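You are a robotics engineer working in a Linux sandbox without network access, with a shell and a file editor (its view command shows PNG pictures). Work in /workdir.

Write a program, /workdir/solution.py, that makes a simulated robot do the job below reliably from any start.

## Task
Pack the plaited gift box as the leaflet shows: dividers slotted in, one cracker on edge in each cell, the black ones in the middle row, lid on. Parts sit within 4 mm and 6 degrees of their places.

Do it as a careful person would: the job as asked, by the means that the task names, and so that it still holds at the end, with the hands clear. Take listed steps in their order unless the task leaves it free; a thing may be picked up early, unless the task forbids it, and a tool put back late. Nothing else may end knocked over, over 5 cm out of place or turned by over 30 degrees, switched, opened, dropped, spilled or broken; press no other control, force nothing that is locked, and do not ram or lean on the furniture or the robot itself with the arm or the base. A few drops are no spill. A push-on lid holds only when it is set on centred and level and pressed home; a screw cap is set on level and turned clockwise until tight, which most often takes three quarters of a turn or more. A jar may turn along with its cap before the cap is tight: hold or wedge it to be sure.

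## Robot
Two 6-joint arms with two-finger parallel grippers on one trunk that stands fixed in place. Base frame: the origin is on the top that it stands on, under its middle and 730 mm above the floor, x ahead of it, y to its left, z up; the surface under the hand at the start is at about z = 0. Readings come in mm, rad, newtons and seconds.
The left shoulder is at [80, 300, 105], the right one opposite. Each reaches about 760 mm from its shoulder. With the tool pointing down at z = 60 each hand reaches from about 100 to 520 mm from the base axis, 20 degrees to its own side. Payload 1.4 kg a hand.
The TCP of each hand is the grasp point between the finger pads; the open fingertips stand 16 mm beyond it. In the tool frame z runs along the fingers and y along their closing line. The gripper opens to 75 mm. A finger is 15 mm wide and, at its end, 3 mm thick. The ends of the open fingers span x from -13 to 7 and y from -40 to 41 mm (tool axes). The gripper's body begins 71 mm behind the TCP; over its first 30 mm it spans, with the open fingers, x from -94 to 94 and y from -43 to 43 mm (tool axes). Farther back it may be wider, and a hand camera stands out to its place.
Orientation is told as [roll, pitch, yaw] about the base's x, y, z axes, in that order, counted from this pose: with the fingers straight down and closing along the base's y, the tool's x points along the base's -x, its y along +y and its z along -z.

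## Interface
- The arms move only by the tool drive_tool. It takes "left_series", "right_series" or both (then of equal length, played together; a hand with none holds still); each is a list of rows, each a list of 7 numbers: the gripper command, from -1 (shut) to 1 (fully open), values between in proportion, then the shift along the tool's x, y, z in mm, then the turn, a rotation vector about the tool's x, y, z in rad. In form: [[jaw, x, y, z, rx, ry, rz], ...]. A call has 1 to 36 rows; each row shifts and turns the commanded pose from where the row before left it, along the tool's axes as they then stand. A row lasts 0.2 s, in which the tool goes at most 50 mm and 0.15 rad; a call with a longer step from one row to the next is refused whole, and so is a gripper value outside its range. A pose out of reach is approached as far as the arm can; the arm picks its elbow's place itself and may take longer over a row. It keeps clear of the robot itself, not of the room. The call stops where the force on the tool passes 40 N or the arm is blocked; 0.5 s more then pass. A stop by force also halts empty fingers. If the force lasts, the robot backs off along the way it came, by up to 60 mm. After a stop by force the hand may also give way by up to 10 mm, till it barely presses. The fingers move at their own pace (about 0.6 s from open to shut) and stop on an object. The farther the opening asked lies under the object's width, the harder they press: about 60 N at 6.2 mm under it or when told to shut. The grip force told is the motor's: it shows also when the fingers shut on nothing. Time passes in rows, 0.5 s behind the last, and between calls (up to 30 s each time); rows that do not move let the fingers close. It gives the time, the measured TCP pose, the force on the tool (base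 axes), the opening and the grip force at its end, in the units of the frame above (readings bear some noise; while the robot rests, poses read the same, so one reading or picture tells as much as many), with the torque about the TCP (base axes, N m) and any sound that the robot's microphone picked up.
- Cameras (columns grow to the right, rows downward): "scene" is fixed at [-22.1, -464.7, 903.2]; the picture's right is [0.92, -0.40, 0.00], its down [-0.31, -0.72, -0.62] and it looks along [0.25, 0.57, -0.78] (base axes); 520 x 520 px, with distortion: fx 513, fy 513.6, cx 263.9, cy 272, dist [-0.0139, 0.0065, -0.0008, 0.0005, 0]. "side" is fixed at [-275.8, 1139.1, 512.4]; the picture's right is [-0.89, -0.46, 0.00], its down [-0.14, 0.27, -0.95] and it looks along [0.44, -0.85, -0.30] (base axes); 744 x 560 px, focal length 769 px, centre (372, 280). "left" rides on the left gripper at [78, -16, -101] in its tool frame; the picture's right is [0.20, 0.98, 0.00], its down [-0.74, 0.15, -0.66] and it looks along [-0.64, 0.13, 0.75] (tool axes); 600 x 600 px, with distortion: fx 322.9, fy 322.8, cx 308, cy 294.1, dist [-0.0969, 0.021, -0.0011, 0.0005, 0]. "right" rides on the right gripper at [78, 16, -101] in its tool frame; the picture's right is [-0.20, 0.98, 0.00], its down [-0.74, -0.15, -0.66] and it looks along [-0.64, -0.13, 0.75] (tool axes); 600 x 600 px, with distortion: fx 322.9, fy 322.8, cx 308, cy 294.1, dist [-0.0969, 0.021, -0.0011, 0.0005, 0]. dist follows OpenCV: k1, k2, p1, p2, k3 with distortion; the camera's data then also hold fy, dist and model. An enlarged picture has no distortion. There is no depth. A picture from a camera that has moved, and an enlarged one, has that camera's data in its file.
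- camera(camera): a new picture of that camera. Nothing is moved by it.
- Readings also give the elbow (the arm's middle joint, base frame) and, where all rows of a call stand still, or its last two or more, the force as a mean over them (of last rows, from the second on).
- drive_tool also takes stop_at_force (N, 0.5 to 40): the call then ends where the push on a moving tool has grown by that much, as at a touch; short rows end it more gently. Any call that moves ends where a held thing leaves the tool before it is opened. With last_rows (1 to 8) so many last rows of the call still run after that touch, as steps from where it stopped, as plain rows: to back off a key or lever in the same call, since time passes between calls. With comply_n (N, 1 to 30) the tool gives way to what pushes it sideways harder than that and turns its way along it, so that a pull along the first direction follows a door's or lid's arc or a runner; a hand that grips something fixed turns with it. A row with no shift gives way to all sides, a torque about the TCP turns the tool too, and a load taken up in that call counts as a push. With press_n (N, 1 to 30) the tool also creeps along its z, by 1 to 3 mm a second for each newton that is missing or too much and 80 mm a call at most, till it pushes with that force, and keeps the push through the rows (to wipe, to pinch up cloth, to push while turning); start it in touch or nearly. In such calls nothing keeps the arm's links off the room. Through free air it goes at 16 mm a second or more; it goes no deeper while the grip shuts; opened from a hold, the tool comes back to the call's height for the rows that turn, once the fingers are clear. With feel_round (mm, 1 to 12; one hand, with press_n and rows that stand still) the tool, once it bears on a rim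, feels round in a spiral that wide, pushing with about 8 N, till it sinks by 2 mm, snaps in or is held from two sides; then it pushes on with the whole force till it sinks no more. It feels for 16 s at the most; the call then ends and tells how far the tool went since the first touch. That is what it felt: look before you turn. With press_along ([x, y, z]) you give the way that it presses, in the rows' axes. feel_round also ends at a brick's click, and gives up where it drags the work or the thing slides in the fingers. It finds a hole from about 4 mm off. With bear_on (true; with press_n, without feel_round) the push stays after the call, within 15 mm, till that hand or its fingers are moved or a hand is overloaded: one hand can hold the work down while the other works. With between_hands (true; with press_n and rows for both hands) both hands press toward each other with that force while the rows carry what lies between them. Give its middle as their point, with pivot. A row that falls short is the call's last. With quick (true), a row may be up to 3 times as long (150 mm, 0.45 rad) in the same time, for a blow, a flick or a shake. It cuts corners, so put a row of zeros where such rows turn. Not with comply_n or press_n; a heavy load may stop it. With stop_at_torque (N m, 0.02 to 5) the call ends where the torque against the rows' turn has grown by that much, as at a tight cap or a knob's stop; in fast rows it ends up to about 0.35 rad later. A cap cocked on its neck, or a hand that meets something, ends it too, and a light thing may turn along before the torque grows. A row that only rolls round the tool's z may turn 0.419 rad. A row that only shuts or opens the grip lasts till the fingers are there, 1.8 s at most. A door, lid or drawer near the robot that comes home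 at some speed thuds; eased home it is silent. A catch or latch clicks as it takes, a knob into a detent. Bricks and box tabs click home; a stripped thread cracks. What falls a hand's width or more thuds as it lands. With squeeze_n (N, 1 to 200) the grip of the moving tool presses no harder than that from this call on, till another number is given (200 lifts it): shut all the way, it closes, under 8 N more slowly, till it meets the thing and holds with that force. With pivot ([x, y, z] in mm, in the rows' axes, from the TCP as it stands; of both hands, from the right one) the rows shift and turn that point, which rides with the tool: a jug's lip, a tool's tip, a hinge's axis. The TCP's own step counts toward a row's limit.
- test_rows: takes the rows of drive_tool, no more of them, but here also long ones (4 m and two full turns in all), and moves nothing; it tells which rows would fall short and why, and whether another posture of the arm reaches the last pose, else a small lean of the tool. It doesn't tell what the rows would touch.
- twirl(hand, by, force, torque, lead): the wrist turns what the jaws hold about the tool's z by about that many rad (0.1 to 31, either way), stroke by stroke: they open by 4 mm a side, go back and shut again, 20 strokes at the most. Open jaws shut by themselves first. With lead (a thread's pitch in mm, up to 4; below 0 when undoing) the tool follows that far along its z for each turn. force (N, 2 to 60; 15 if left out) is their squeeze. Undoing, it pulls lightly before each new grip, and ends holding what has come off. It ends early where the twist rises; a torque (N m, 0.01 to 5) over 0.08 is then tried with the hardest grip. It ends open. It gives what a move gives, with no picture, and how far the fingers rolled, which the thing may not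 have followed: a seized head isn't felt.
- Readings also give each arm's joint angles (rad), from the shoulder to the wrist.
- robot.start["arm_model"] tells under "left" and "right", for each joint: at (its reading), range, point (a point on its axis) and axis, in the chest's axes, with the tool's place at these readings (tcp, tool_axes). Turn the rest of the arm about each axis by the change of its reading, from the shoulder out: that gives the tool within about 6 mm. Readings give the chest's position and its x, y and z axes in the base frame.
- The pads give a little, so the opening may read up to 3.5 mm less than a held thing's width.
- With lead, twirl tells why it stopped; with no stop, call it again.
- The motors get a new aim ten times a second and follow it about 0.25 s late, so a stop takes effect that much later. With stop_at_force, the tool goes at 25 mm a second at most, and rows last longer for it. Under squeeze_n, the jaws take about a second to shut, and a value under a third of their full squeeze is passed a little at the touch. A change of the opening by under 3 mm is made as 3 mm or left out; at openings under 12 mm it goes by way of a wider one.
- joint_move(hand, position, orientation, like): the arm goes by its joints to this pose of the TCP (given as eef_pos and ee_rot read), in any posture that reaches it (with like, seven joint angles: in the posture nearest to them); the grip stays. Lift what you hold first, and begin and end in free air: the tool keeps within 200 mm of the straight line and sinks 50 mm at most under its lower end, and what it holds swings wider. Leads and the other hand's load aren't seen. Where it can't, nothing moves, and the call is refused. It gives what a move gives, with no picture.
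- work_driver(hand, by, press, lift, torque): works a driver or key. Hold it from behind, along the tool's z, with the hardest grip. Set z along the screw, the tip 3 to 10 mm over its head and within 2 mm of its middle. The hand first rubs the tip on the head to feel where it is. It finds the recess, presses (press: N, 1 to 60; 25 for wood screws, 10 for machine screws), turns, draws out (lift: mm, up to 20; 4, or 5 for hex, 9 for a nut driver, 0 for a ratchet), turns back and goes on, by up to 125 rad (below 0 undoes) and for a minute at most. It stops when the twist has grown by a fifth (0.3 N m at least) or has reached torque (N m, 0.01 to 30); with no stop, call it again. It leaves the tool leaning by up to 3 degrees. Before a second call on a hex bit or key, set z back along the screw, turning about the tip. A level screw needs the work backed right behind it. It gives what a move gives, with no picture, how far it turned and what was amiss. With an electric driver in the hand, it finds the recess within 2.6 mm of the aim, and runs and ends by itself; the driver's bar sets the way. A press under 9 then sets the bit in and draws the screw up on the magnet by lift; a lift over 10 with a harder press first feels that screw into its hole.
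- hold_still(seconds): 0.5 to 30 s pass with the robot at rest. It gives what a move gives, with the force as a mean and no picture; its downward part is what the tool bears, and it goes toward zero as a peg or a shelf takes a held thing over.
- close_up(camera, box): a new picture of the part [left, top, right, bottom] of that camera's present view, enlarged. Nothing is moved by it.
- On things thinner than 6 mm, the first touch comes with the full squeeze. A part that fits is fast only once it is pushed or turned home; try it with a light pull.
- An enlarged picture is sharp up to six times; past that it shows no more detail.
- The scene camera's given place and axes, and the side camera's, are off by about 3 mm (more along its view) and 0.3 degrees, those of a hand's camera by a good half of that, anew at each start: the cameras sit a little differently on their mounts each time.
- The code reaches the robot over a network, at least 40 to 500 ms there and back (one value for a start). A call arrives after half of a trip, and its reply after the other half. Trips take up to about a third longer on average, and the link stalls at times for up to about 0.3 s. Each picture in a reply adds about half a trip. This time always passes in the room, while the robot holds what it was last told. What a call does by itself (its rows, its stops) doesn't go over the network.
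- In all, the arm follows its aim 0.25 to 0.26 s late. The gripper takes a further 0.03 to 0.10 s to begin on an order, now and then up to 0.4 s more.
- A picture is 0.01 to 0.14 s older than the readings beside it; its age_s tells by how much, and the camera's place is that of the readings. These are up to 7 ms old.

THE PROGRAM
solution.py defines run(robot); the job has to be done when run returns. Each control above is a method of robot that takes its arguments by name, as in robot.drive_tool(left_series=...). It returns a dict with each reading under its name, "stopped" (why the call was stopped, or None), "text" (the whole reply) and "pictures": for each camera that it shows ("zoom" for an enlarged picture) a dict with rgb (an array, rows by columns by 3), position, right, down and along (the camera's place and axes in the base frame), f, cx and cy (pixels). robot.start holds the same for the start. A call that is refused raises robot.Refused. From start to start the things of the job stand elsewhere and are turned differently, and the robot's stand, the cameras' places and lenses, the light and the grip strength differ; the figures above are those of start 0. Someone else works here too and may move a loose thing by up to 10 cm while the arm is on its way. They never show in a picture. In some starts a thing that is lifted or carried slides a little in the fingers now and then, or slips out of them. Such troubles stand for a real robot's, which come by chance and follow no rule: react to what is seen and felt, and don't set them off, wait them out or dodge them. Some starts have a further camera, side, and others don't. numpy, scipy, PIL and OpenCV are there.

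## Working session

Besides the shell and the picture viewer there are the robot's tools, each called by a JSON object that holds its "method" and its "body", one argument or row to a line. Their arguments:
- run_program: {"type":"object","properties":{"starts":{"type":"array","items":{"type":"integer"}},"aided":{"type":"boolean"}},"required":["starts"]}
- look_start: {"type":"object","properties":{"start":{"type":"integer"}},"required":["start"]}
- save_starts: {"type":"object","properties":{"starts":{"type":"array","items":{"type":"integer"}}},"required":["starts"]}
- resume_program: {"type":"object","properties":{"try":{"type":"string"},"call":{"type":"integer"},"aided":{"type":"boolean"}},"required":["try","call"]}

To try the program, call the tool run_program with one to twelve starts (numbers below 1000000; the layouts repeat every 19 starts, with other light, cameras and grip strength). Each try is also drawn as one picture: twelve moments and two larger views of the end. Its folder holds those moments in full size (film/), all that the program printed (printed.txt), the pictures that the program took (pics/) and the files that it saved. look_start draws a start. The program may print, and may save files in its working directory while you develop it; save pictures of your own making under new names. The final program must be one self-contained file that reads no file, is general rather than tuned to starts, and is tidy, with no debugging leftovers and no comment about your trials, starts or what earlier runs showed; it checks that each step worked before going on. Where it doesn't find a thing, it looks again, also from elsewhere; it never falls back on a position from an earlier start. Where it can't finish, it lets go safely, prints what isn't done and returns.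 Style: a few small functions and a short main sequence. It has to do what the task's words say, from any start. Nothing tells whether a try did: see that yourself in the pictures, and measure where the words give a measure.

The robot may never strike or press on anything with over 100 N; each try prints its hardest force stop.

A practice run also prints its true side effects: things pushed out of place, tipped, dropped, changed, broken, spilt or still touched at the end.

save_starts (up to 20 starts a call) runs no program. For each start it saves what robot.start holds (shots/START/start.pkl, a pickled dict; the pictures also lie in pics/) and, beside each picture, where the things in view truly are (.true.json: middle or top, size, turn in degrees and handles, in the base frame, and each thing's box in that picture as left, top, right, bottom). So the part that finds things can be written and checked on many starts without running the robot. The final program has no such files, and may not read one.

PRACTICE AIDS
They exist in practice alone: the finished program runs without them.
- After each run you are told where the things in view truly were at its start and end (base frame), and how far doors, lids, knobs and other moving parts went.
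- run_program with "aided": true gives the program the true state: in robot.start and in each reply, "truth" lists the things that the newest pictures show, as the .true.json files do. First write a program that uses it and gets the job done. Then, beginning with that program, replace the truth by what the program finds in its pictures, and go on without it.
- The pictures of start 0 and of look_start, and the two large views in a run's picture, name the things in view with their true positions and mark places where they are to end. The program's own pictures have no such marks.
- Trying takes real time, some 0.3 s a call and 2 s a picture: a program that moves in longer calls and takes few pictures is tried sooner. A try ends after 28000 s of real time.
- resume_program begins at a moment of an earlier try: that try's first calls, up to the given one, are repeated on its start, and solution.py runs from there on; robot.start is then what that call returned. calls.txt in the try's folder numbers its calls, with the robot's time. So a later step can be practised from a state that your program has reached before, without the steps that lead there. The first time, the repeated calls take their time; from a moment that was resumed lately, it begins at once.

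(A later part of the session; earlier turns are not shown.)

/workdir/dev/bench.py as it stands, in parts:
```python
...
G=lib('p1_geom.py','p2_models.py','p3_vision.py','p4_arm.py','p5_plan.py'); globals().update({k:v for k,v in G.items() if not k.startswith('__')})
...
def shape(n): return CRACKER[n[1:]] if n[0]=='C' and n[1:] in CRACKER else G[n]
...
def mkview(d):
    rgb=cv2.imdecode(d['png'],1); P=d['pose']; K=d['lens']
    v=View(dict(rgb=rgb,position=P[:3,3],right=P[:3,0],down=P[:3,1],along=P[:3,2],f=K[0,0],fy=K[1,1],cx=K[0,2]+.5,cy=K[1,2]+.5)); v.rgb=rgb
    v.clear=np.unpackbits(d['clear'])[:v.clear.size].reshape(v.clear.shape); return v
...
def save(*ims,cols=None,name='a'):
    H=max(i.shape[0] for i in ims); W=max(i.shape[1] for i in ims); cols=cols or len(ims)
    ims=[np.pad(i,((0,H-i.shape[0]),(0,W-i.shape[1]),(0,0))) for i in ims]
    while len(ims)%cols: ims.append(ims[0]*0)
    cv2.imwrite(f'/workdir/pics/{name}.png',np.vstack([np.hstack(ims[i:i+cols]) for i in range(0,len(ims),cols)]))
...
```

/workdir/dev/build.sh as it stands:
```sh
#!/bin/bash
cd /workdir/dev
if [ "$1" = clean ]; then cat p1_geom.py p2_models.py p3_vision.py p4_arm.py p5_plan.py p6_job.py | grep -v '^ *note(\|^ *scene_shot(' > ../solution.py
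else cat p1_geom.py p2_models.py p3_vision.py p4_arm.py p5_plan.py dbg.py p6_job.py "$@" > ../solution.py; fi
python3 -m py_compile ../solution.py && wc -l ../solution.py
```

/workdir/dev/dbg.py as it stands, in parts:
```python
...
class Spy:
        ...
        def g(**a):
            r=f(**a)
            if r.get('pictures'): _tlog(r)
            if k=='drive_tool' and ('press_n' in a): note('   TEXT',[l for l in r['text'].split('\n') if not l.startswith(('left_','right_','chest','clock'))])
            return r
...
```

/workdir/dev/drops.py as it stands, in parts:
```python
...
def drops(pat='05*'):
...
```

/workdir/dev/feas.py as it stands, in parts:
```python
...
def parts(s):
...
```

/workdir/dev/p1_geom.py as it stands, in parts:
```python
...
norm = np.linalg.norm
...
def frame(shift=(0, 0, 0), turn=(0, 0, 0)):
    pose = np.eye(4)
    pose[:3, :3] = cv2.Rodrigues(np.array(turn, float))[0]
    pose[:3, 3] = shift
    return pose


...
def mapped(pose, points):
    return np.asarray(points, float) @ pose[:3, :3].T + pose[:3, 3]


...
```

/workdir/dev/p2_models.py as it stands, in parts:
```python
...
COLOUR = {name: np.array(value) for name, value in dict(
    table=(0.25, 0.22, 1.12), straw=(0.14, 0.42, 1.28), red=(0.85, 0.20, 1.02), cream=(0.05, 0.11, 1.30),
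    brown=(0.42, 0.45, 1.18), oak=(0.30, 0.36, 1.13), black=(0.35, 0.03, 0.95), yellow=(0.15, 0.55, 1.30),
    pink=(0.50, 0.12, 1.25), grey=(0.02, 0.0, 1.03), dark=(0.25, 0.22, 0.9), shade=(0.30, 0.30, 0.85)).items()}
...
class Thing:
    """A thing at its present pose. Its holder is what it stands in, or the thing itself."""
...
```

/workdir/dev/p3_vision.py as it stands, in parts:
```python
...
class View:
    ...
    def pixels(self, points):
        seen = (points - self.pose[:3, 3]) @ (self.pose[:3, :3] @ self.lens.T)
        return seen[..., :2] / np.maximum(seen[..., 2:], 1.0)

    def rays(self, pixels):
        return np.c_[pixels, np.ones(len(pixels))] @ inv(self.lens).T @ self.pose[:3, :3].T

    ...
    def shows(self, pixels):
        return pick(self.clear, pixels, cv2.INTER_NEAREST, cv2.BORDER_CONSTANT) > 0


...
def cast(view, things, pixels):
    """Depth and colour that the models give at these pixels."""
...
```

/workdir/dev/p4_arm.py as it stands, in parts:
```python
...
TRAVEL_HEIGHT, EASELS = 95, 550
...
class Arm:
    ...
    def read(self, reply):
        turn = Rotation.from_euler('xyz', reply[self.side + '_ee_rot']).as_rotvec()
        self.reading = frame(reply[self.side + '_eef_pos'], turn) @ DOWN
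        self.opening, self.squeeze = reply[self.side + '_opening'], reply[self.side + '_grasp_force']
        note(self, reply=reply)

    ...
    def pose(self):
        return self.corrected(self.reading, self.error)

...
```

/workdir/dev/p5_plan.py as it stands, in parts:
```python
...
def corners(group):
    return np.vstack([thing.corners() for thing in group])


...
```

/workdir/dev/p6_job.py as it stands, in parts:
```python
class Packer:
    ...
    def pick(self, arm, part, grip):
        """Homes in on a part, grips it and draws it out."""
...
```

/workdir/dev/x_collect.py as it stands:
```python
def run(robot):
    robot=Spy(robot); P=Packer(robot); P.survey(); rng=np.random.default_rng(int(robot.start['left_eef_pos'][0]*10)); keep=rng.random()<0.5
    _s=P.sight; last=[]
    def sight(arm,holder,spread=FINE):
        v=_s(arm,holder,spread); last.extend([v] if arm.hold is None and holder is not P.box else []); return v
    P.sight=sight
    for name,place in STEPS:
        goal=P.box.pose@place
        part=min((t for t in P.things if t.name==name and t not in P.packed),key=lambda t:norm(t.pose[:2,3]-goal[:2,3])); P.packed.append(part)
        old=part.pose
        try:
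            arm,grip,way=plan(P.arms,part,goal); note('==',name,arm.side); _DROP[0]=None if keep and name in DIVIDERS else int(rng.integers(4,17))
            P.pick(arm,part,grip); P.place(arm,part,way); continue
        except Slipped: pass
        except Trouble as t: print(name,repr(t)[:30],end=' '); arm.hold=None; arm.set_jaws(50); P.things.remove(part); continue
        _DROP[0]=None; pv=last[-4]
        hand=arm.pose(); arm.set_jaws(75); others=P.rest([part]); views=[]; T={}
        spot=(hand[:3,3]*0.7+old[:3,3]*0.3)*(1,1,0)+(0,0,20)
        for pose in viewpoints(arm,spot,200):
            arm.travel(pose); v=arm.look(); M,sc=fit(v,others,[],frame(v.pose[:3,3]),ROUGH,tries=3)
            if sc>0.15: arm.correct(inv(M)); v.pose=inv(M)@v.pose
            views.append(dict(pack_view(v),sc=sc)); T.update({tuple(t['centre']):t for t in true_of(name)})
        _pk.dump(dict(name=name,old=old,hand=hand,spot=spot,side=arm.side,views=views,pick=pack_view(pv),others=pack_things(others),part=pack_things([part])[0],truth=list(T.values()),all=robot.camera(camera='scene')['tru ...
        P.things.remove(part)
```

View /workdir/pics/a.png

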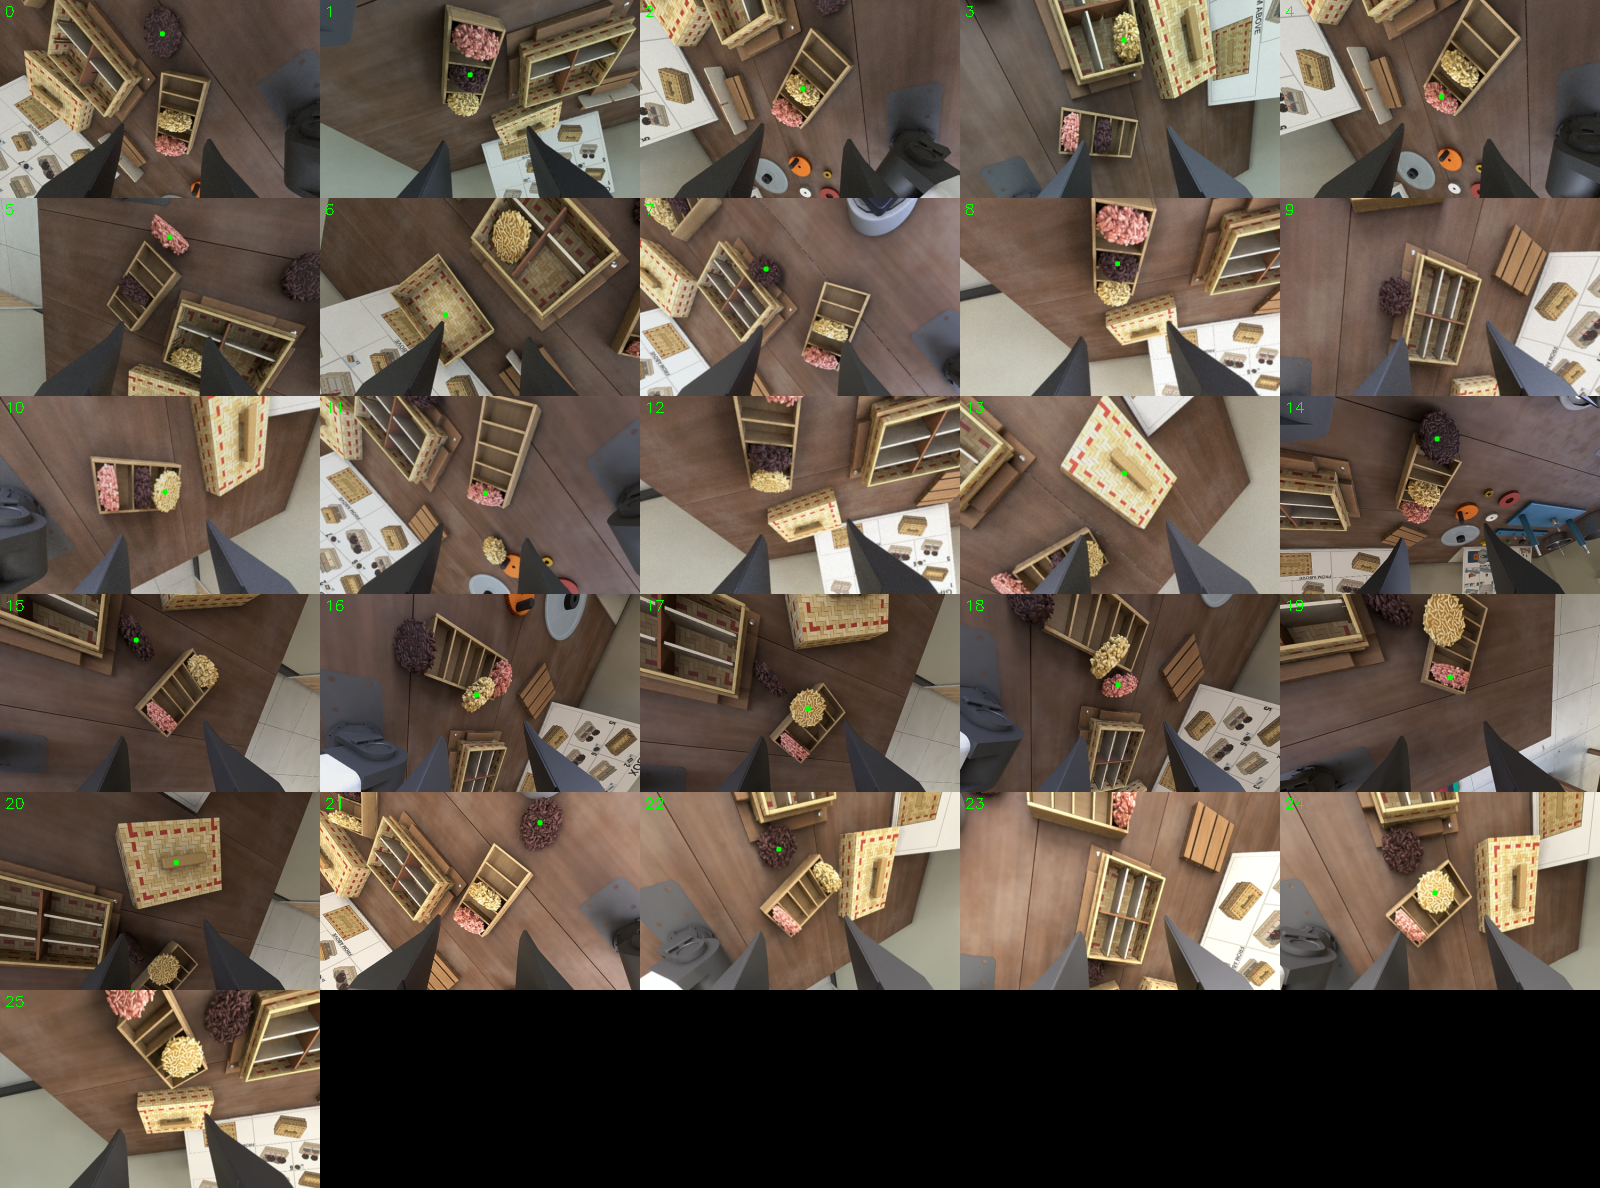

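```bash
cd /workdir/dev; cat > /tmp/t.py <<'EOF'
from drops import *
D=drops(); import collections; S=collections.defaultdict(list)
for d in D:
    for vd in d['views']:
        v=mkview(vd); H=v.clear.shape[0]; g=np.mgrid[0:H:8,0:H:8].reshape(2,-1).T[:,::-1].astype(float); g=g[v.shows(g)]
        soft=cv2.GaussianBlur(v.colours,(0,0),2); seen=pick(soft,g); dep,col=cast(v,d['O'],g)
        r=v.rays(g); P=v.pose[:3,3]+r*(v.pose[2,3]/np.maximum(-r[:,2],.01))[:,None]; ok=np.isfinite(dep)|((P[:,0]>100)&(P[:,0]<520)&(norm(P[:,:2]-d['spot'][:2],axis=1)<250))
        off=np.median((seen-col)[ok],0); tab=ok&~np.isfinite(dep)
        for k,c in COLOUR.items():
            m=ok&(abs(col[:,:2]-c[:2]).sum(1)<1e-6)
            if m.sum()>12: S[k].append(np.r_[np.median(seen[m],0)-off, 1.48*np.median(abs(seen[m]-np.median(seen[m],0)),0)])
        if d['T'] and d['name']!='lid' and d['T']['centre'][2]!=39:
            u=v.pixels(d['C']+(0,0,8)+np.random.default_rng(0).normal(size=(60,3))*5)
            if v.shows(u).all(): s=pick(soft,u); S['*'+d['name']].append(np.r_[np.median(s,0)-off,1.48*np.median(abs(s-np.median(s,0)),0)])
        S['off'].append(np.r_[off,0,0,0])
for k,a in S.items(): a=np.array(a); print(k.ljust(8),len(a),'model',COLOUR.get(k.strip('*')),'mean',np.median(a,0)[:3],'sd',a.std(0)[:3],'within',np.median(a,0)[3:])
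print(H)
EOF
PYTHONPATH=. python3 /tmp/t.py
```

```text
Traceback (most recent call last):
  File "/tmp/t.py", line 1, in <module>
    from drops import *
  File "/workdir/dev/drops.py", line 1, in <module>
    from bench import *
  File "/workdir/dev/bench.py", line 5, in <module>
    G=lib('p1_geom.py','p2_models.py','p3_vision.py','p4_arm.py','p5_plan.py'); globals().update({k:v for k,v in G.items() if not k.startswith('__')})
  File "/workdir/dev/bench.py", line 4, in lib
    exec(''.join(open('/workdir/dev/'+f).read() for f in files),g); return g
    ~~~~^^^^^^^^^^^^^^^^^^^^^^^^^^^^^^^^^^^^^^^^^^^^^^^^^^^^^^^^^^
  File "<string>", line 10, in <module>
ModuleNotFoundError: No module named 'cv2'
```

```bash
cd /workdir/dev; PYTHONPATH=.:$PYTHONPATH python3 /tmp/t.py
```

```text
table    78 model [0.25 0.22 1.12] mean [0.24 0.23 1.13] sd [0.01 0.02 0.01] within [0.04 0.05 0.04]
straw    78 model [0.14 0.42 1.28] mean [0.21 0.38 1.18] sd [0.02 0.04 0.03] within [0.06 0.08 0.11]
cream    62 model [0.05 0.11 1.3 ] mean [0.11 0.21 1.15] sd [0.03 0.05 0.03] within [0.03 0.04 0.06]
brown    34 model [0.42 0.45 1.18] mean [0.34 0.34 1.06] sd [0.05 0.11 0.08] within [0.05 0.07 0.06]
oak      76 model [0.3  0.36 1.13] mean [0.28 0.35 1.12] sd [0.02 0.04 0.05] within [0.03 0.05 0.08]
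yellow   25 model [0.15 0.55 1.3 ] mean [0.18 0.47 1.26] sd [0.04 0.07 0.03] within [0.04 0.07 0.04]
pink     45 model [0.5  0.12 1.25] mean [0.44 0.19 1.19] sd [0.07 0.07 0.04] within [0.07 0.05 0.06]
dark     78 model [0.25 0.22 0.9 ] mean [0.24 0.23 1.13] sd [0.01 0.02 0.01] within [0.04 0.05 0.04]
*black   21 model [0.35 0.03 0.95] mean [0.31 0.08 0.97] sd [0.03 0.03 0.04] within [0.02 0.02 0.04]
off      78 model None mean [-0.01 -0.08 -0.02] sd [0.03 0.03 0.05] within [0. 0. 0.]
black    3 model [0.35 0.03 0.95] mean [0.32 0.08 0.98] sd [0.01 0.01 0.01] within [0.02 0.04 0.07]
*yellow  20 model [0.15 0.55 1.3 ] mean [0.18 0.51 1.3 ] sd [0.04 0.06 0.04] within [0.02 0.03 0.01]
*pink    9 model [0.5  0.12 1.25] mean [0.45 0.17 1.22] sd [0.04 0.03 0.02] within [0.05 0.02 0.03]
600
```

```bash
cd /workdir/dev; cat > x_loc.py <<'EOF'
def skin(shape, count=400):
    """Points spread evenly over the shape's hull, and their normals."""
    hull = ConvexHull(shape.corners)
    facets = shape.corners[hull.simplices]
    areas = norm(np.cross(facets[:, 1] - facets[:, 0], facets[:, 2] - facets[:, 0]), axis=1)
    shares = (np.arange(count)[:, None] * (0.8192, 0.6710, 0.5497) + 0.5) % 1
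    index = np.searchsorted(np.cumsum(areas) / areas.sum(), shares[:, 0])
    a, b = np.sqrt(shares[:, 1:2]), shares[:, 2:]
    return (1 - a) * facets[index, 0] + a * (1 - b) * facets[index, 1] + a * b * facets[index, 2], hull.equations[index, :3]


def evidence(view, part, others):
    """At half size: how much each pixel speaks for the part and against the known things, and the depth of those."""
    seen = cv2.GaussianBlur(view.colours, (0, 0), BL)[::2, ::2]
    pixels = 2.0 * np.indices(seen.shape[:2])[::-1].reshape(2, -1).T
    depth, known = (values.reshape(seen.shape[:2] + values.shape[1:]) for values in cast(view, others, pixels))
    clear = view.clear[::2, ::2] > 0
    seen = seen - np.median((seen - known)[clear & DESK(view, pixels, depth)], axis=0)

    def unlike(colour):
        off = (seen - colour) * WT
        return np.hypot(norm(off[..., :2], axis=2), np.minimum(off[..., 2], 0) * SH + np.maximum(off[..., 2], 0))

    own = unlike(part.shape.parts[0][1])
    rest = np.min([unlike(np.roll(known, shift, (0, 1))) for shift in itertools.product((-2, 0, 2), repeat=2)], axis=0)
    return np.float32(np.dstack([np.tanh((np.minimum(rest, LIM) - own) / SC) * clear, np.minimum(depth, 9e3)]))

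BL, WT, SH, LIM, SC = 1.5, np.array([1, 1, 1.0]), 0.6, 0.2, 0.05
def DESK(view, pixels, depth):
    r = view.rays(pixels); P = view.pose[:3, 3] + r * (view.pose[2, 3] / np.maximum(-r[:, 2], .01))[:, None]
    return np.isfinite(depth) | ((P[:, 0] > 100) & (P[:, 0] < EASELS) & (norm(P - view.pose[:3, 3], axis=1) < 1.6 * view.pose[2, 3])).reshape(depth.shape)


def hunt(views, part, others, spot, reach):
    """The pose of a part that lies anyhow within reach of a spot, by the outline of its colour in all views, and a score."""
    points, normals = skin(part.shape)
    middle = points.mean(0)
    maps = [evidence(view, part, others) for view in views]
    random = np.random.default_rng(0)

    def rate(turns, places, count):
        axes = turns.as_matrix()
        places[:, 2] = np.maximum(places[:, 2], -(axes[:, 2] @ (part.shape.corners - middle).T).min(1) - 1)
        spots, facing = (points[:count] - middle) @ axes.transpose(0, 2, 1) + places[:, None], normals[:count] @ axes.transpose(0, 2, 1)
        total = 0
        for view, found in zip(views, maps):
            rays = spots - view.pose[:3, 3]
            depth, pixels = rays @ view.pose[:3, 2], view.pixels(spots)
            like, behind = pick(found, pixels / 2, cv2.INTER_NEAREST, cv2.BORDER_CONSTANT).transpose(2, 0, 1)
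            area = (-(facing * rays).sum(2)).clip(0) / norm(rays, axis=2) ** 3 * ((spot - view.pose[:3, 3]) ** 2).sum()
            total = total + (like * area * (depth < behind + 4)).mean(1)
        return 4 * total / len(views)

    places = spot * (1, 1, 0) + random.uniform((-reach, -reach, 0), (reach, reach, 90), (30000, 3))
    turns = Rotation.random(len(places), random)
    scores = rate(turns, places, 30)
    for keep, step, count in zip(np.geomspace(600, 20, 16).astype(int), np.geomspace(10, 0.5, 16), np.geomspace(40, 400, 16).astype(int)):
        best = np.repeat(np.argsort(-scores)[:keep], 8)
        noise = random.normal(size=(len(best), 6)) * step * (np.arange(len(best)) % 8 / 5)[:, None]
        turns, places = Rotation.from_rotvec(noise[:, 3:] / 30) * turns[best], places[best] + noise[:, :3]
        scores = rate(turns, places, count)
    best = scores.argmax()
    return frame(places[best], turns[best].as_rotvec()) @ frame(-middle), scores[best]
EOF
cat > t_loc.py <<'EOF'
from drops import *
exec(open('x_loc.py').read(),G)
for a in sys.argv[2:]: exec(a,G)
D=drops(sys.argv[1]); ims=[]; out=[]
for i,d in enumerate(D):
    if d['name']=='lid': continue
    V=[mkview(v) for v in d['views']]; O=d['O']+[Thing(e['name'],e['P'].shape,e['est']) for e in D[:i] if e['run']==d['run'] and e.get('sc',0)>.2]
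    t=time.time(); P,sc=G['hunt'](V,d['P'],O,d['spot'],250); d['est'],d['sc']=P,sc
    c=mapped(P,(d['P'].shape.corners.max(0)+d['P'].shape.corners.min(0))/2); tilt=np.degrees(np.arccos(abs(P[2,1]))); tt=d['T'] and d['T']['tilt']
    out.append('%d %s %.2f %s t%.0f/%s'%(i,d['name'][:2],sc,(c-d['C']).round().astype(int) if d['T'] else c.round(),tilt,tt and min(tt,180-tt)))
    v=V[0]; e=G['evidence'](v,d['P'],O)[...,0]; im=v.rgb[:,:,::-1].copy(); e=cv2.resize(e,im.shape[1::-1]); im[e>.3]=im[e>.3]//2+np.uint8((120,60,0))
    cv2.polylines(im,[cv2.convexHull(v.pixels(mapped(P,d['P'].shape.corners)).astype(np.int32))],True,(0,255,0),2)
    im=cv2.resize(im[:int(im.shape[0]*.62)],(320,198),interpolation=cv2.INTER_AREA); cv2.putText(im,str(i),(4,16),0,.5,(0,255,0),1); ims.append(im)
print(' | '.join(out),'%.1fs'%(time.time()-t)); save(*ims,cols=5)
EOF
python3 t_loc.py '050*'
```

```text
0 bl 0.27 [-1  0  1] t5/0 | 1 bl 0.47 [ 3 -4 -4] t79/90 | 2 ye 0.21 [ 0 -1 -1] t89/90 | 3 ye 0.44 [ 6  2 -7] t88/90 | 4 pi 0.59 [-2  1  2] t89/90 | 5 pi 0.64 [-1 -2 -2] t81/81 | 7 bl 0.49 [ 5 -4 -7] t40/54 | 8 bl 0.57 [ 16  -1 -14] t32/90 | 9 ye 0.18 [ 173 -398   38] t35/87 | 10 ye 0.30 [221 144  25] t23/27 | 11 pi 0.42 [ 4 -2 -3] t85/90 | 12 pi 0.43 [ 0 -3 -5] t36/52 | 14 bl 0.46 [-1  4  0] t64/59 | 15 bl 0.59 [ 3 -1  0] t69/80 | 16 ye 0.45 [ 2 -4 -1] t71/77 | 17 ye 0.63 [2 2 6] t29/0 | 18 pi 0.42 [ 1  4 -2] t79/89 | 19 pi 0.73 [ 1  2 -4] t88/90 | 21 bl 0.90 [-1  2  0] t5/0 | 22 bl 0.63 [-1  5 -2] t26/26 | 23 ye 0.20 [ 169 -434   45] t55/90 | 24 ye 0.40 [272  79   9] t38/0 | 25 pi 0.45 [-4 -5  2] t70/54 1.9s
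```

View /workdir/pics/a.png

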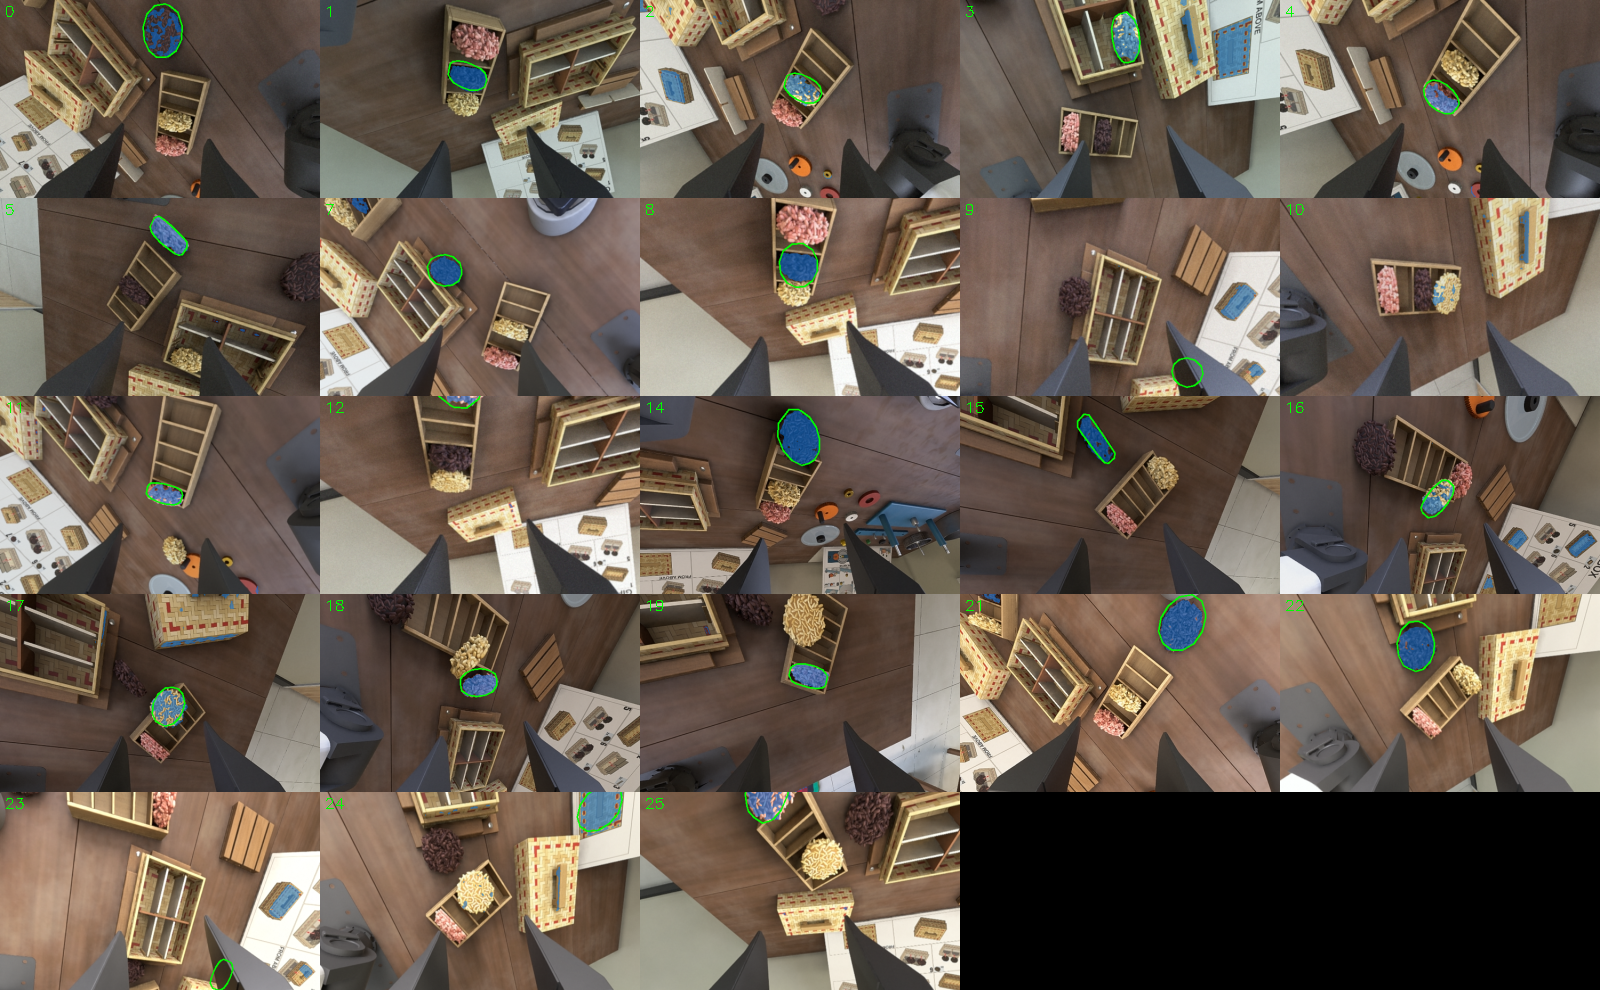

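```bash
cd /workdir; grep -B14 -A1 "^GRIP" runs/050_start115/log.txt | grep -v "fing\|      T" | head -12 | cut -c1-150; echo; awk '/^== pink/{n++} n==2' runs/050_start123/log.txt | head -0; awk '/^== pink/{n++} n==1' runs/050_start123/log.txt | grep -v "fing\|      T" | head -26 | cut -c1-150; cd dev; sed -i 's/keep=rng.random()<0.5/keep=False/' x_collect.py; ./build.sh x_collect.py
```

```text
   fit 006 block          sc 0.54 n 595 d [-0.3  0.1  0. ] [0.1 0.  0. ]
  l t79 n1 sum [ 2.2 -1.5  9.5] at [441.9 160.4  56.2] F [-2.1, 1.6, -0.9] op 23.4 0.0  
   fit 007 block          sc 0.55 n 575 d [-0.4 -0.7 -0.4] [ 0.  0. -0.]
  l t81 n1 sum [ 1.5 -0.7  8.7] at [442.2 160.4  47.3] F [2.1, -0.6, 0.7] op 23.4 0.0  
   fit 008 block          sc 0.55 n 539 d [0.1 0.7 0.1] [ 0.  -0.1  0.1]
  l t82 n1 sum [ 0.  -1.1 -0. ] at [440.6 160.7  44. ] F [-0.2, 0.2, 0.3] op 23.4 0.0  
   fit 009 block          sc 0.54 n 528 d [-0.3 -1.4  0.1] [ 0.   0.1 -0.1]
GRIP [ 1.3 -0.6  3.9  0.3  0.  -0.2] mount [-0.9  1.2  0.1] 16
  l t84 n1 sum [0. 0. 0.] at [441.9 161.7  44.9] F [-1.1, 0.5, -0.5] op 50.2 0.0  
--
   fit 013 block          sc 0.40 n 610 d [0.1 0.2 0.1] [-0.1 -0.  -0. ]
   fit 013 long           sc 0.69 n 178 d [-0.   0.1  0. ] [ 0.1 -0.   0. ]

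== pink right
  r t458 n1 sum [0. 0. 0.] at [ 175.4 -264.2  164.4] F [-0.4, 0.1, 0.0] op 42.9 0.0  
  r t463 n21 sum [-270.9  223.3  195.9] at [247.1  77.5 113.6] F [-1.8, -3.6, -0.9] op 42.9 0.0  
   fit 143 stand          sc 0.39 n 540 d [-0.6 -2.2 -0.7] [2.  0.1 0.7]
  r t464 n1 sum [-3.1  2.7  8.2] at [246.7  81.5  98.5] F [1.4, 4.3, 1.6] op 42.9 0.1  
   fit 144 stand          sc 0.36 n 521 d [-0.2  0.1  0.2] [0.3 0.  0.1]
  r t466 n1 sum [0.5 1.  1.2] at [245.2  82.2  97.1] F [1.5, 2.8, 1.5] op 42.9 0.1  
   fit 145 stand          sc 0.38 n 520 d [-0.4  0.  -0.1] [-0.  -0.  -0.2]
  r t467 n1 sum [ 3.  -0.5  6.3] at [245.9  81.2  91.9] F [0.8, 3.8, 0.4] op 42.9 0.2  
   fit 146 stand          sc 0.37 n 529 d [ 0.7 -0.3 -0. ] [-0.  -0.1 -0. ]
  r t468 n1 sum [ 3.1 -0.6  8.7] at [243.5  80.1  82.7] F [0.9, 1.5, 0.3] op 42.9 0.0  
   fit 147 stand          sc 0.36 n 545 d [-0.5  0.5 -0.2] [-0.  0.  0.]
  r t470 n1 sum [ 0.8 -1.6  7.1] at [245.7  80.   77.5] F [-0.4, -0.7, -0.3] op 42.9 0.0  
   fit 148 stand          sc 0.35 n 544 d [ 0.3 -0.3  0.3] [-0.  -0.2 -0.2]
  r t471 n1 sum [ 1.6 -0.9  7.7] at [245.1  82.3  74.3] F [0.7, 0.1, 0.7] op 42.9 0.0  
   fit 149 stand          sc 0.33 n 531 d [-1.   0.5 -0.3] [-0.   0.   0.1]
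GRIP [-2.1 -0.7 -4.7  0.3 -0.5 -0.1] mount [ 1.7 -3.2  0.9] 74
  r t472 n1 sum [0. 0. 0.] at [246.2  81.3  72.5] F [0.5, -0.4, 0.4] op 49.8 0.1  
1005 ../solution.py
```

{"method": "run_program", "body": {
  "starts": [116,118,119,121],
  "aided": true
}}

```text
start 116: the program ran to its end; ended at 643 s after 297 calls; force stops 0; side effects: none; picture: runs/051_start116/film.png
truly, at the start (base frame, mm): plaited lid middle [457.0, -212.0, 36.0], turned -92.0 degrees; long cream divider middle [461.0, 15.0, 27.0], turned -84.0 degrees; long cream divider middle [499.0, 19.0, 27.0], turned -84.0 degrees; short brown divider middle [423.0, 11.0, 27.0], turned -84.0 degrees; black fried cracker middle [239.0, 162.0, 38.0], turned -104.0 degrees; yellow fried cracker middle [293.0, 148.0, 38.0], turned -104.0 degrees; pink fried cracker middle [348.0, 135.0, 38.0], turned -104.0 degrees; pink fried cracker middle [225.0, -293.0, 38.0], turned -71.0 degrees; black fried cracker middle [278.0, -276.0, 38.0], turned -71.0 degrees; yellow fried cracker middle [332.0, -258.0, 38.0], turned -71.0 degrees; clear lid middle [445.0, 340.0, 13.0], turned -90.0 degrees; orange crank wheel middle [308.0, 295.0, 23.0], turned -90.0 degrees; white gear middle [320.0, 390.0, 6.0], turned -90.0 degrees; cooling stand middle [278.0, -276.0, 17.0], turned -71.0 degrees; brass bush middle [235.0, 320.0, 5.0], turned -90.0 degrees; cooling stand middle [293.0, 148.0, 17.0], turned -104.0 degrees
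truly, at the end (base frame, mm): plaited lid middle [292.0, -81.0, 78.0], turned -90.0 degrees; long cream divider middle [288.0, -81.0, 55.0], turned -90.0 degrees; long cream divider middle [477.0, 15.0, 19.0], turned -84.0 degrees; short brown divider middle [423.0, 11.0, 27.0], turned -84.0 degrees; black fried cracker middle [239.0, 161.0, 39.0], turned -103.0 degrees; yellow fried cracker middle [283.0, 76.0, 12.0], turned -175.0 degrees; pink fried cracker middle [349.0, 135.0, 39.0], turned -103.0 degrees; pink fried cracker middle [193.0, -295.0, 31.0], turned -53.0 degrees; black fried cracker middle [279.0, -274.0, 39.0], turned -72.0 degrees; yellow fried cracker middle [333.0, -259.0, 39.0], turned -72.0 degrees; plaited gift box middle [291.0, -80.0, 32.0], turned -90.0 degrees; cooling stand middle [294.0, 150.0, 17.0], turned -103.0 degrees; cooling stand middle [279.0, -275.0, 17.0], turned -72.0 degrees; brass bush middle [235.0, 320.0, 5.0], turned -90.0 degrees; orange crank wheel middle [308.0, 295.0, 23.0], turned -90.0 degrees; red rubber pad middle [245.0, 395.0, 5.0], turned -90.0 degrees
short Lost(<<run_path>.Thing object

start 118: the program ran to its end; ended at 644 s after 292 calls; force stops 0; side effects: gf yellow0 broken; gf pink1 broken; gf black1 broken; picture: runs/051_start118/film.png
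truly, at the start (base frame, mm): plaited lid middle [468.0, -190.0, 36.0], turned -91.0 degrees; long cream divider middle [449.0, 171.0, 27.0], turned -76.0 degrees; long cream divider middle [486.0, 180.0, 27.0], turned -76.0 degrees; short brown divider middle [412.0, 162.0, 27.0], turned -76.0 degrees; black fried cracker middle [146.0, 217.0, 38.0], turned -103.0 degrees; yellow fried cracker middle [201.0, 205.0, 38.0], turned -103.0 degrees; pink fried cracker middle [256.0, 192.0, 38.0], turned -103.0 degrees; pink fried cracker middle [249.0, -229.0, 38.0], turned -71.0 degrees; black fried cracker middle [302.0, -211.0, 38.0], turned -71.0 degrees; yellow fried cracker middle [355.0, -193.0, 38.0], turned -71.0 degrees; orange crank wheel middle [308.0, 395.0, 23.0], turned -90.0 degrees; cooling stand middle [302.0, -211.0, 17.0], turned -71.0 degrees; slotted block middle [449.0, 171.0, 9.0], turned -76.0 degrees; clear lid middle [445.0, 440.0, 13.0], turned -90.0 degrees; brass bush middle [235.0, 420.0, 5.0], turned -90.0 degrees; white gear middle [320.0, 490.0, 6.0], turned -90.0 degrees
truly, at the end (base frame, mm): plaited lid middle [429.0, -193.0, 51.0], turned -85.0 degrees; long cream divider middle [387.0, 83.0, 6.0], turned -73.0 degrees; long cream divider middle [307.0, 28.0, 36.0], turned -88.0 degrees; short brown divider middle [398.0, 105.0, 16.0], turned -54.0 degrees; black fried cracker middle [261.0, -21.0, 47.0], turned 77.0 degrees; yellow fried cracker middle [-8000.0, 100.0, -60730.0], turned -102.0 degrees; pink fried cracker middle [257.0, 195.0, 39.0], turned -103.0 degrees; pink fried cracker middle [-8000.0, 2100.0, -60730.0], turned -71.0 degrees; black fried cracker middle [-8000.0, 3100.0, -60730.0], turned -72.0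 degrees; yellow fried cracker middle [330.0, -189.0, 46.0], turned -78.0 degrees; cooling stand middle [202.0, 206.0, 17.0], turned -103.0 degrees; plaited gift box middle [290.0, 19.0, 32.0], turned -90.0 degrees; cooling stand middle [302.0, -211.0, 17.0], turned -71.0 degrees; orange crank wheel middle [308.0, 395.0, 23.0], turned -90.0 degrees; slotted block middle [448.0, 171.0, 9.0], turned -76.0 degrees; red rubber pad middle [245.0, 495.0, 5.0], turned -90.0 degrees
pink Trouble('the hand does not get pink Trouble('the hand does not get

start 119: the program ran to its end; ended at 491 s after 274 calls; force stops 0; side effects: none; picture: runs/051_start119/film.png
truly, at the start (base frame, mm): plaited lid middle [436.0, -359.0, 36.0], turned -91.0 degrees; long cream divider middle [463.0, 155.0, 27.0], turned -96.0 degrees; long cream divider middle [501.0, 151.0, 27.0], turned -96.0 degrees; short brown divider middle [425.0, 159.0, 27.0], turned -96.0 degrees; black fried cracker middle [162.0, 143.0, 38.0], turned -115.0 degrees; yellow fried cracker middle [212.0, 119.0, 38.0], turned -115.0 degrees; pink fried cracker middle [263.0, 95.0, 38.0], turned -115.0 degrees; pink fried cracker middle [199.0, -292.0, 38.0], turned -95.0 degrees; black fried cracker middle [255.0, -297.0, 38.0], turned -95.0 degrees; yellow fried cracker middle [311.0, -302.0, 38.0], turned -95.0 degrees; clear lid middle [445.0, 340.0, 13.0], turned -90.0 degrees; orange crank wheel middle [308.0, 295.0, 23.0], turned -90.0 degrees; white gear middle [320.0, 390.0, 6.0], turned -90.0 degrees; cooling stand middle [255.0, -297.0, 17.0], turned -95.0 degrees; slotted block middle [463.0, 155.0, 9.0], turned -96.0 degrees; brass bush middle [235.0, 320.0, 5.0], turned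 -90.0 degrees
truly, at the end (base frame, mm): plaited lid middle [409.0, -272.0, 51.0], turned -55.0 degrees; long cream divider middle [439.0, 108.0, 25.0], turned -98.0 degrees; long cream divider middle [501.0, 150.0, 27.0], turned -96.0 degrees; short brown divider middle [423.0, 159.0, 27.0], turned -96.0 degrees; black fried cracker middle [127.0, -3.0, 12.0], turned -62.0 degrees; yellow fried cracker middle [285.0, 72.0, 31.0], turned 116.0 degrees; pink fried cracker middle [260.0, 97.0, 39.0], turned -115.0 degrees; pink fried cracker middle [213.0, -192.0, 17.0], turned 12.0 degrees; black fried cracker middle [268.0, -224.0, 18.0], turned -18.0 degrees; yellow fried cracker middle [308.0, -306.0, 39.0], turned -96.0 degrees; cooling stand middle [211.0, 120.0, 17.0], turned -115.0 degrees; cooling stand middle [254.0, -298.0, 17.0], turned -96.0 degrees; plaited gift box middle [290.0, -80.0, 32.0], turned -90.0 degrees; brass bush middle [235.0, 320.0, 5.0], turned -90.0 degrees; orange crank wheel middle [308.0, 295.0, 23.0], turned -90.0 degrees; slotted block middle [462.0, 155.0, 9.0], turned -96.0 degrees
short Lost(<<run_path>.Thing object  pink Trouble('the hand does not get

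start 121: the program ran to its end; ended at 582 s after 299 calls; force stops 0; side effects: none; picture: runs/051_start121/film.png
truly, at the start (base frame, mm): plaited lid middle [461.0, -299.0, 36.0], turned -87.0 degrees; long cream divider middle [441.0, 134.0, 27.0], turned -79.0 degrees; long cream divider middle [478.0, 141.0, 27.0], turned -79.0 degrees; short brown divider middle [404.0, 127.0, 27.0], turned -79.0 degrees; black fried cracker middle [182.0, 162.0, 38.0], turned -96.0 degrees; yellow fried cracker middle [237.0, 156.0, 38.0], turned -96.0 degrees; pink fried cracker middle [293.0, 150.0, 38.0], turned -96.0 degrees; pink fried cracker middle [233.0, -325.0, 38.0], turned -57.0 degrees; black fried cracker middle [280.0, -294.0, 38.0], turned -57.0 degrees; yellow fried cracker middle [327.0, -263.0, 38.0], turned -57.0 degrees; clear lid middle [445.0, 340.0, 13.0], turned -90.0 degrees; orange crank wheel middle [308.0, 295.0, 23.0], turned -90.0 degrees; cooling stand middle [280.0, -294.0, 17.0], turned -57.0 degrees; white gear middle [320.0, 390.0, 6.0], turned -90.0 degrees; brass bush middle [235.0, 320.0, 5.0], turned -90.0 degrees; slotted block middle [441.0, 134.0, 9.0], turned -79.0 degrees
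truly, at the end (base frame, mm): plaited lid middle [459.0, -299.0, 36.0], turned -90.0 degrees; long cream divider middle [430.0, 97.0, 39.0], turned -81.0 degrees; long cream divider middle [506.0, 146.0, 12.0], turned -79.0 degrees; short brown divider middle [367.0, 82.0, 2.0], turned -78.0 degrees; black fried cracker middle [279.0, 59.0, 12.0], turned -109.0 degrees; yellow fried cracker middle [212.0, 149.0, 46.0], turned -96.0 degrees; pink fried cracker middle [256.0, -39.0, 44.0], turned -90.0 degrees; pink fried cracker middle [137.0, -254.0, 34.0], turned 156.0 degrees; black fried cracker middle [279.0, -295.0, 38.0], turned -57.0 degrees; yellow fried cracker middle [303.0, -192.0, 32.0], turned 19.0 degrees; cooling stand middle [280.0, -294.0, 17.0], turned -57.0 degrees; plaited gift box middle [290.0, -79.0, 32.0], turned -90.0 degrees; leaflet middle [639.0, -80.0, 133.0], turned -90.0 degrees; slotted block middle [439.0, 134.0, 9.0], turned -79.0 degrees; cooling stand middle [237.0, 156.0, 17.0], turned -96.0 degrees
```

```bash
cd /workdir; awk '/^== black/{n++} n>=1' runs/051_start118/log.txt | grep -v "fing\|   fit" | grep -A6 "^GRIP\|^==" | grep "^GRIP\|^==\|op 2\|FORCED\|      T" | cut -c1-140 | sed 's/sum.*at//' | head -44
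```

```text
== black right
GRIP [ 0.5 -0.6 -0.6  0.1  0.3  0.2] mount [-0.3  1.8  0.7] 14
  r t272 n1  [147.6 211.5  67.5] F [1.5, 1.5, 0.1] op 28.2 0.1  
  r t273 n1  [147.5 211.1  67.4] F [0.3, -0.5, -0.5] op 25.0 0.0  
  r t275 n1  [147.6 211.5  67.5] F [0.1, 0.7, 1.0] op 23.0 4.5  
  r t277 n5  [148.3 212.  105.6] F [-0.2, -1.6, -1.1] op 23.0 4.5  
  r t280 n10  [292.1  50.2 154.7] F [1.6, 2.5, 1.5] op 23.0 4.6  
== black right
GRIP [-1.5  0.5 -0.8 -0.2  0.1  0.3] mount [-0.4  1.7  0.8] 34
  r t336 n1  [ 304.1 -211.    70.7] F [-0.4, 0.3, 0.1] op 28.5 0.0  
  r t338 n1  [ 303.9 -211.3   70.1] F [1.5, 0.9, 0.0] op 25.6 0.0  
  r t340 n1  [ 303.9 -211.3   70. ] F [0.2, 0.6, -0.2] op 23.0 2.4  
  r t341 n5  [ 303.9 -211.1  100.8] F [0.8, 0.0, 0.3] op 23.0 1.9  
FORCED DROP [ 297.6 -180.9  165.1]
== yellow left
GRIP [-0.  -0.2 -0.2 -0.3 -0.4 -0.2] mount [-1.3 -0.8  1. ] 78
  l t418 n1  [203.8 212.5  69.8] F [-0.1, -0.3, -0.5] op 27.8 0.0  
  l t419 n1  [203.9 212.7  69.6] F [0.4, -0.2, -0.2] op 25.0 0.1  
  l t421 n1  [203.8 212.4  69.5] F [-0.7, 0.4, -0.4] op 22.7 5.1  
  l t423 n5  [204.8 212.5 102.6] F [-0.5, 0.1, -1.5] op 22.7 5.2  
FORCED DROP [244.9 170.3 174. ]
== yellow right
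GRIP [ 0.2 -0.5  0.5 -0.   0.2 -0.1] mount [-0.3  1.7  0.7] 54
  r t497 n1  [ 355.5 -192.9   68.2] F [0.8, 0.3, 0.3] op 28.2 0.1  
  r t499 n1  [ 355.3 -192.6   68.2] F [0.9, 0.1, 0.1] op 25.0 0.0  
  r t500 n1  [ 355.4 -192.7   68.2] F [-0.5, -1.2, -0.3] op 22.7 4.3  
  r t502 n5  [ 354.4 -193.3  100.7] F [-1.9, -0.6, -1.0] op 22.7 4.3  
FORCED DROP [ 349.4 -172.2  160.1]
== pink right
GRIP [ -9.7   0.1 -17.6  -0.5  -2.    0.4] mount [-0.2  1.7  0.5] 74
== pink right
      T yellow(-8290,80,-60730)y-102 t90 pink(-33,175,39)y-103 t90
GRIP [  0.1  -4.9 -10.2   4.9   0.2  -1.9] mount [-0.2  1.7  0.5] 94
== lid right
      T lid(163,-278,36)y-92 t0 pink(-8290,2080,-60730)y-71 t97 black(-8290,3080,-60730)y-72 t158 cooling(12,-231,17)y-71 t0
GRIP [-0.7 -0.6 -1.7  0.1 -0.2 -0.3] mount [-0.3  1.7  0.8] 108
      T lid(164,-277,68)y-92 t0
FORCED DROP [398.4 -72.3 171.4]
```

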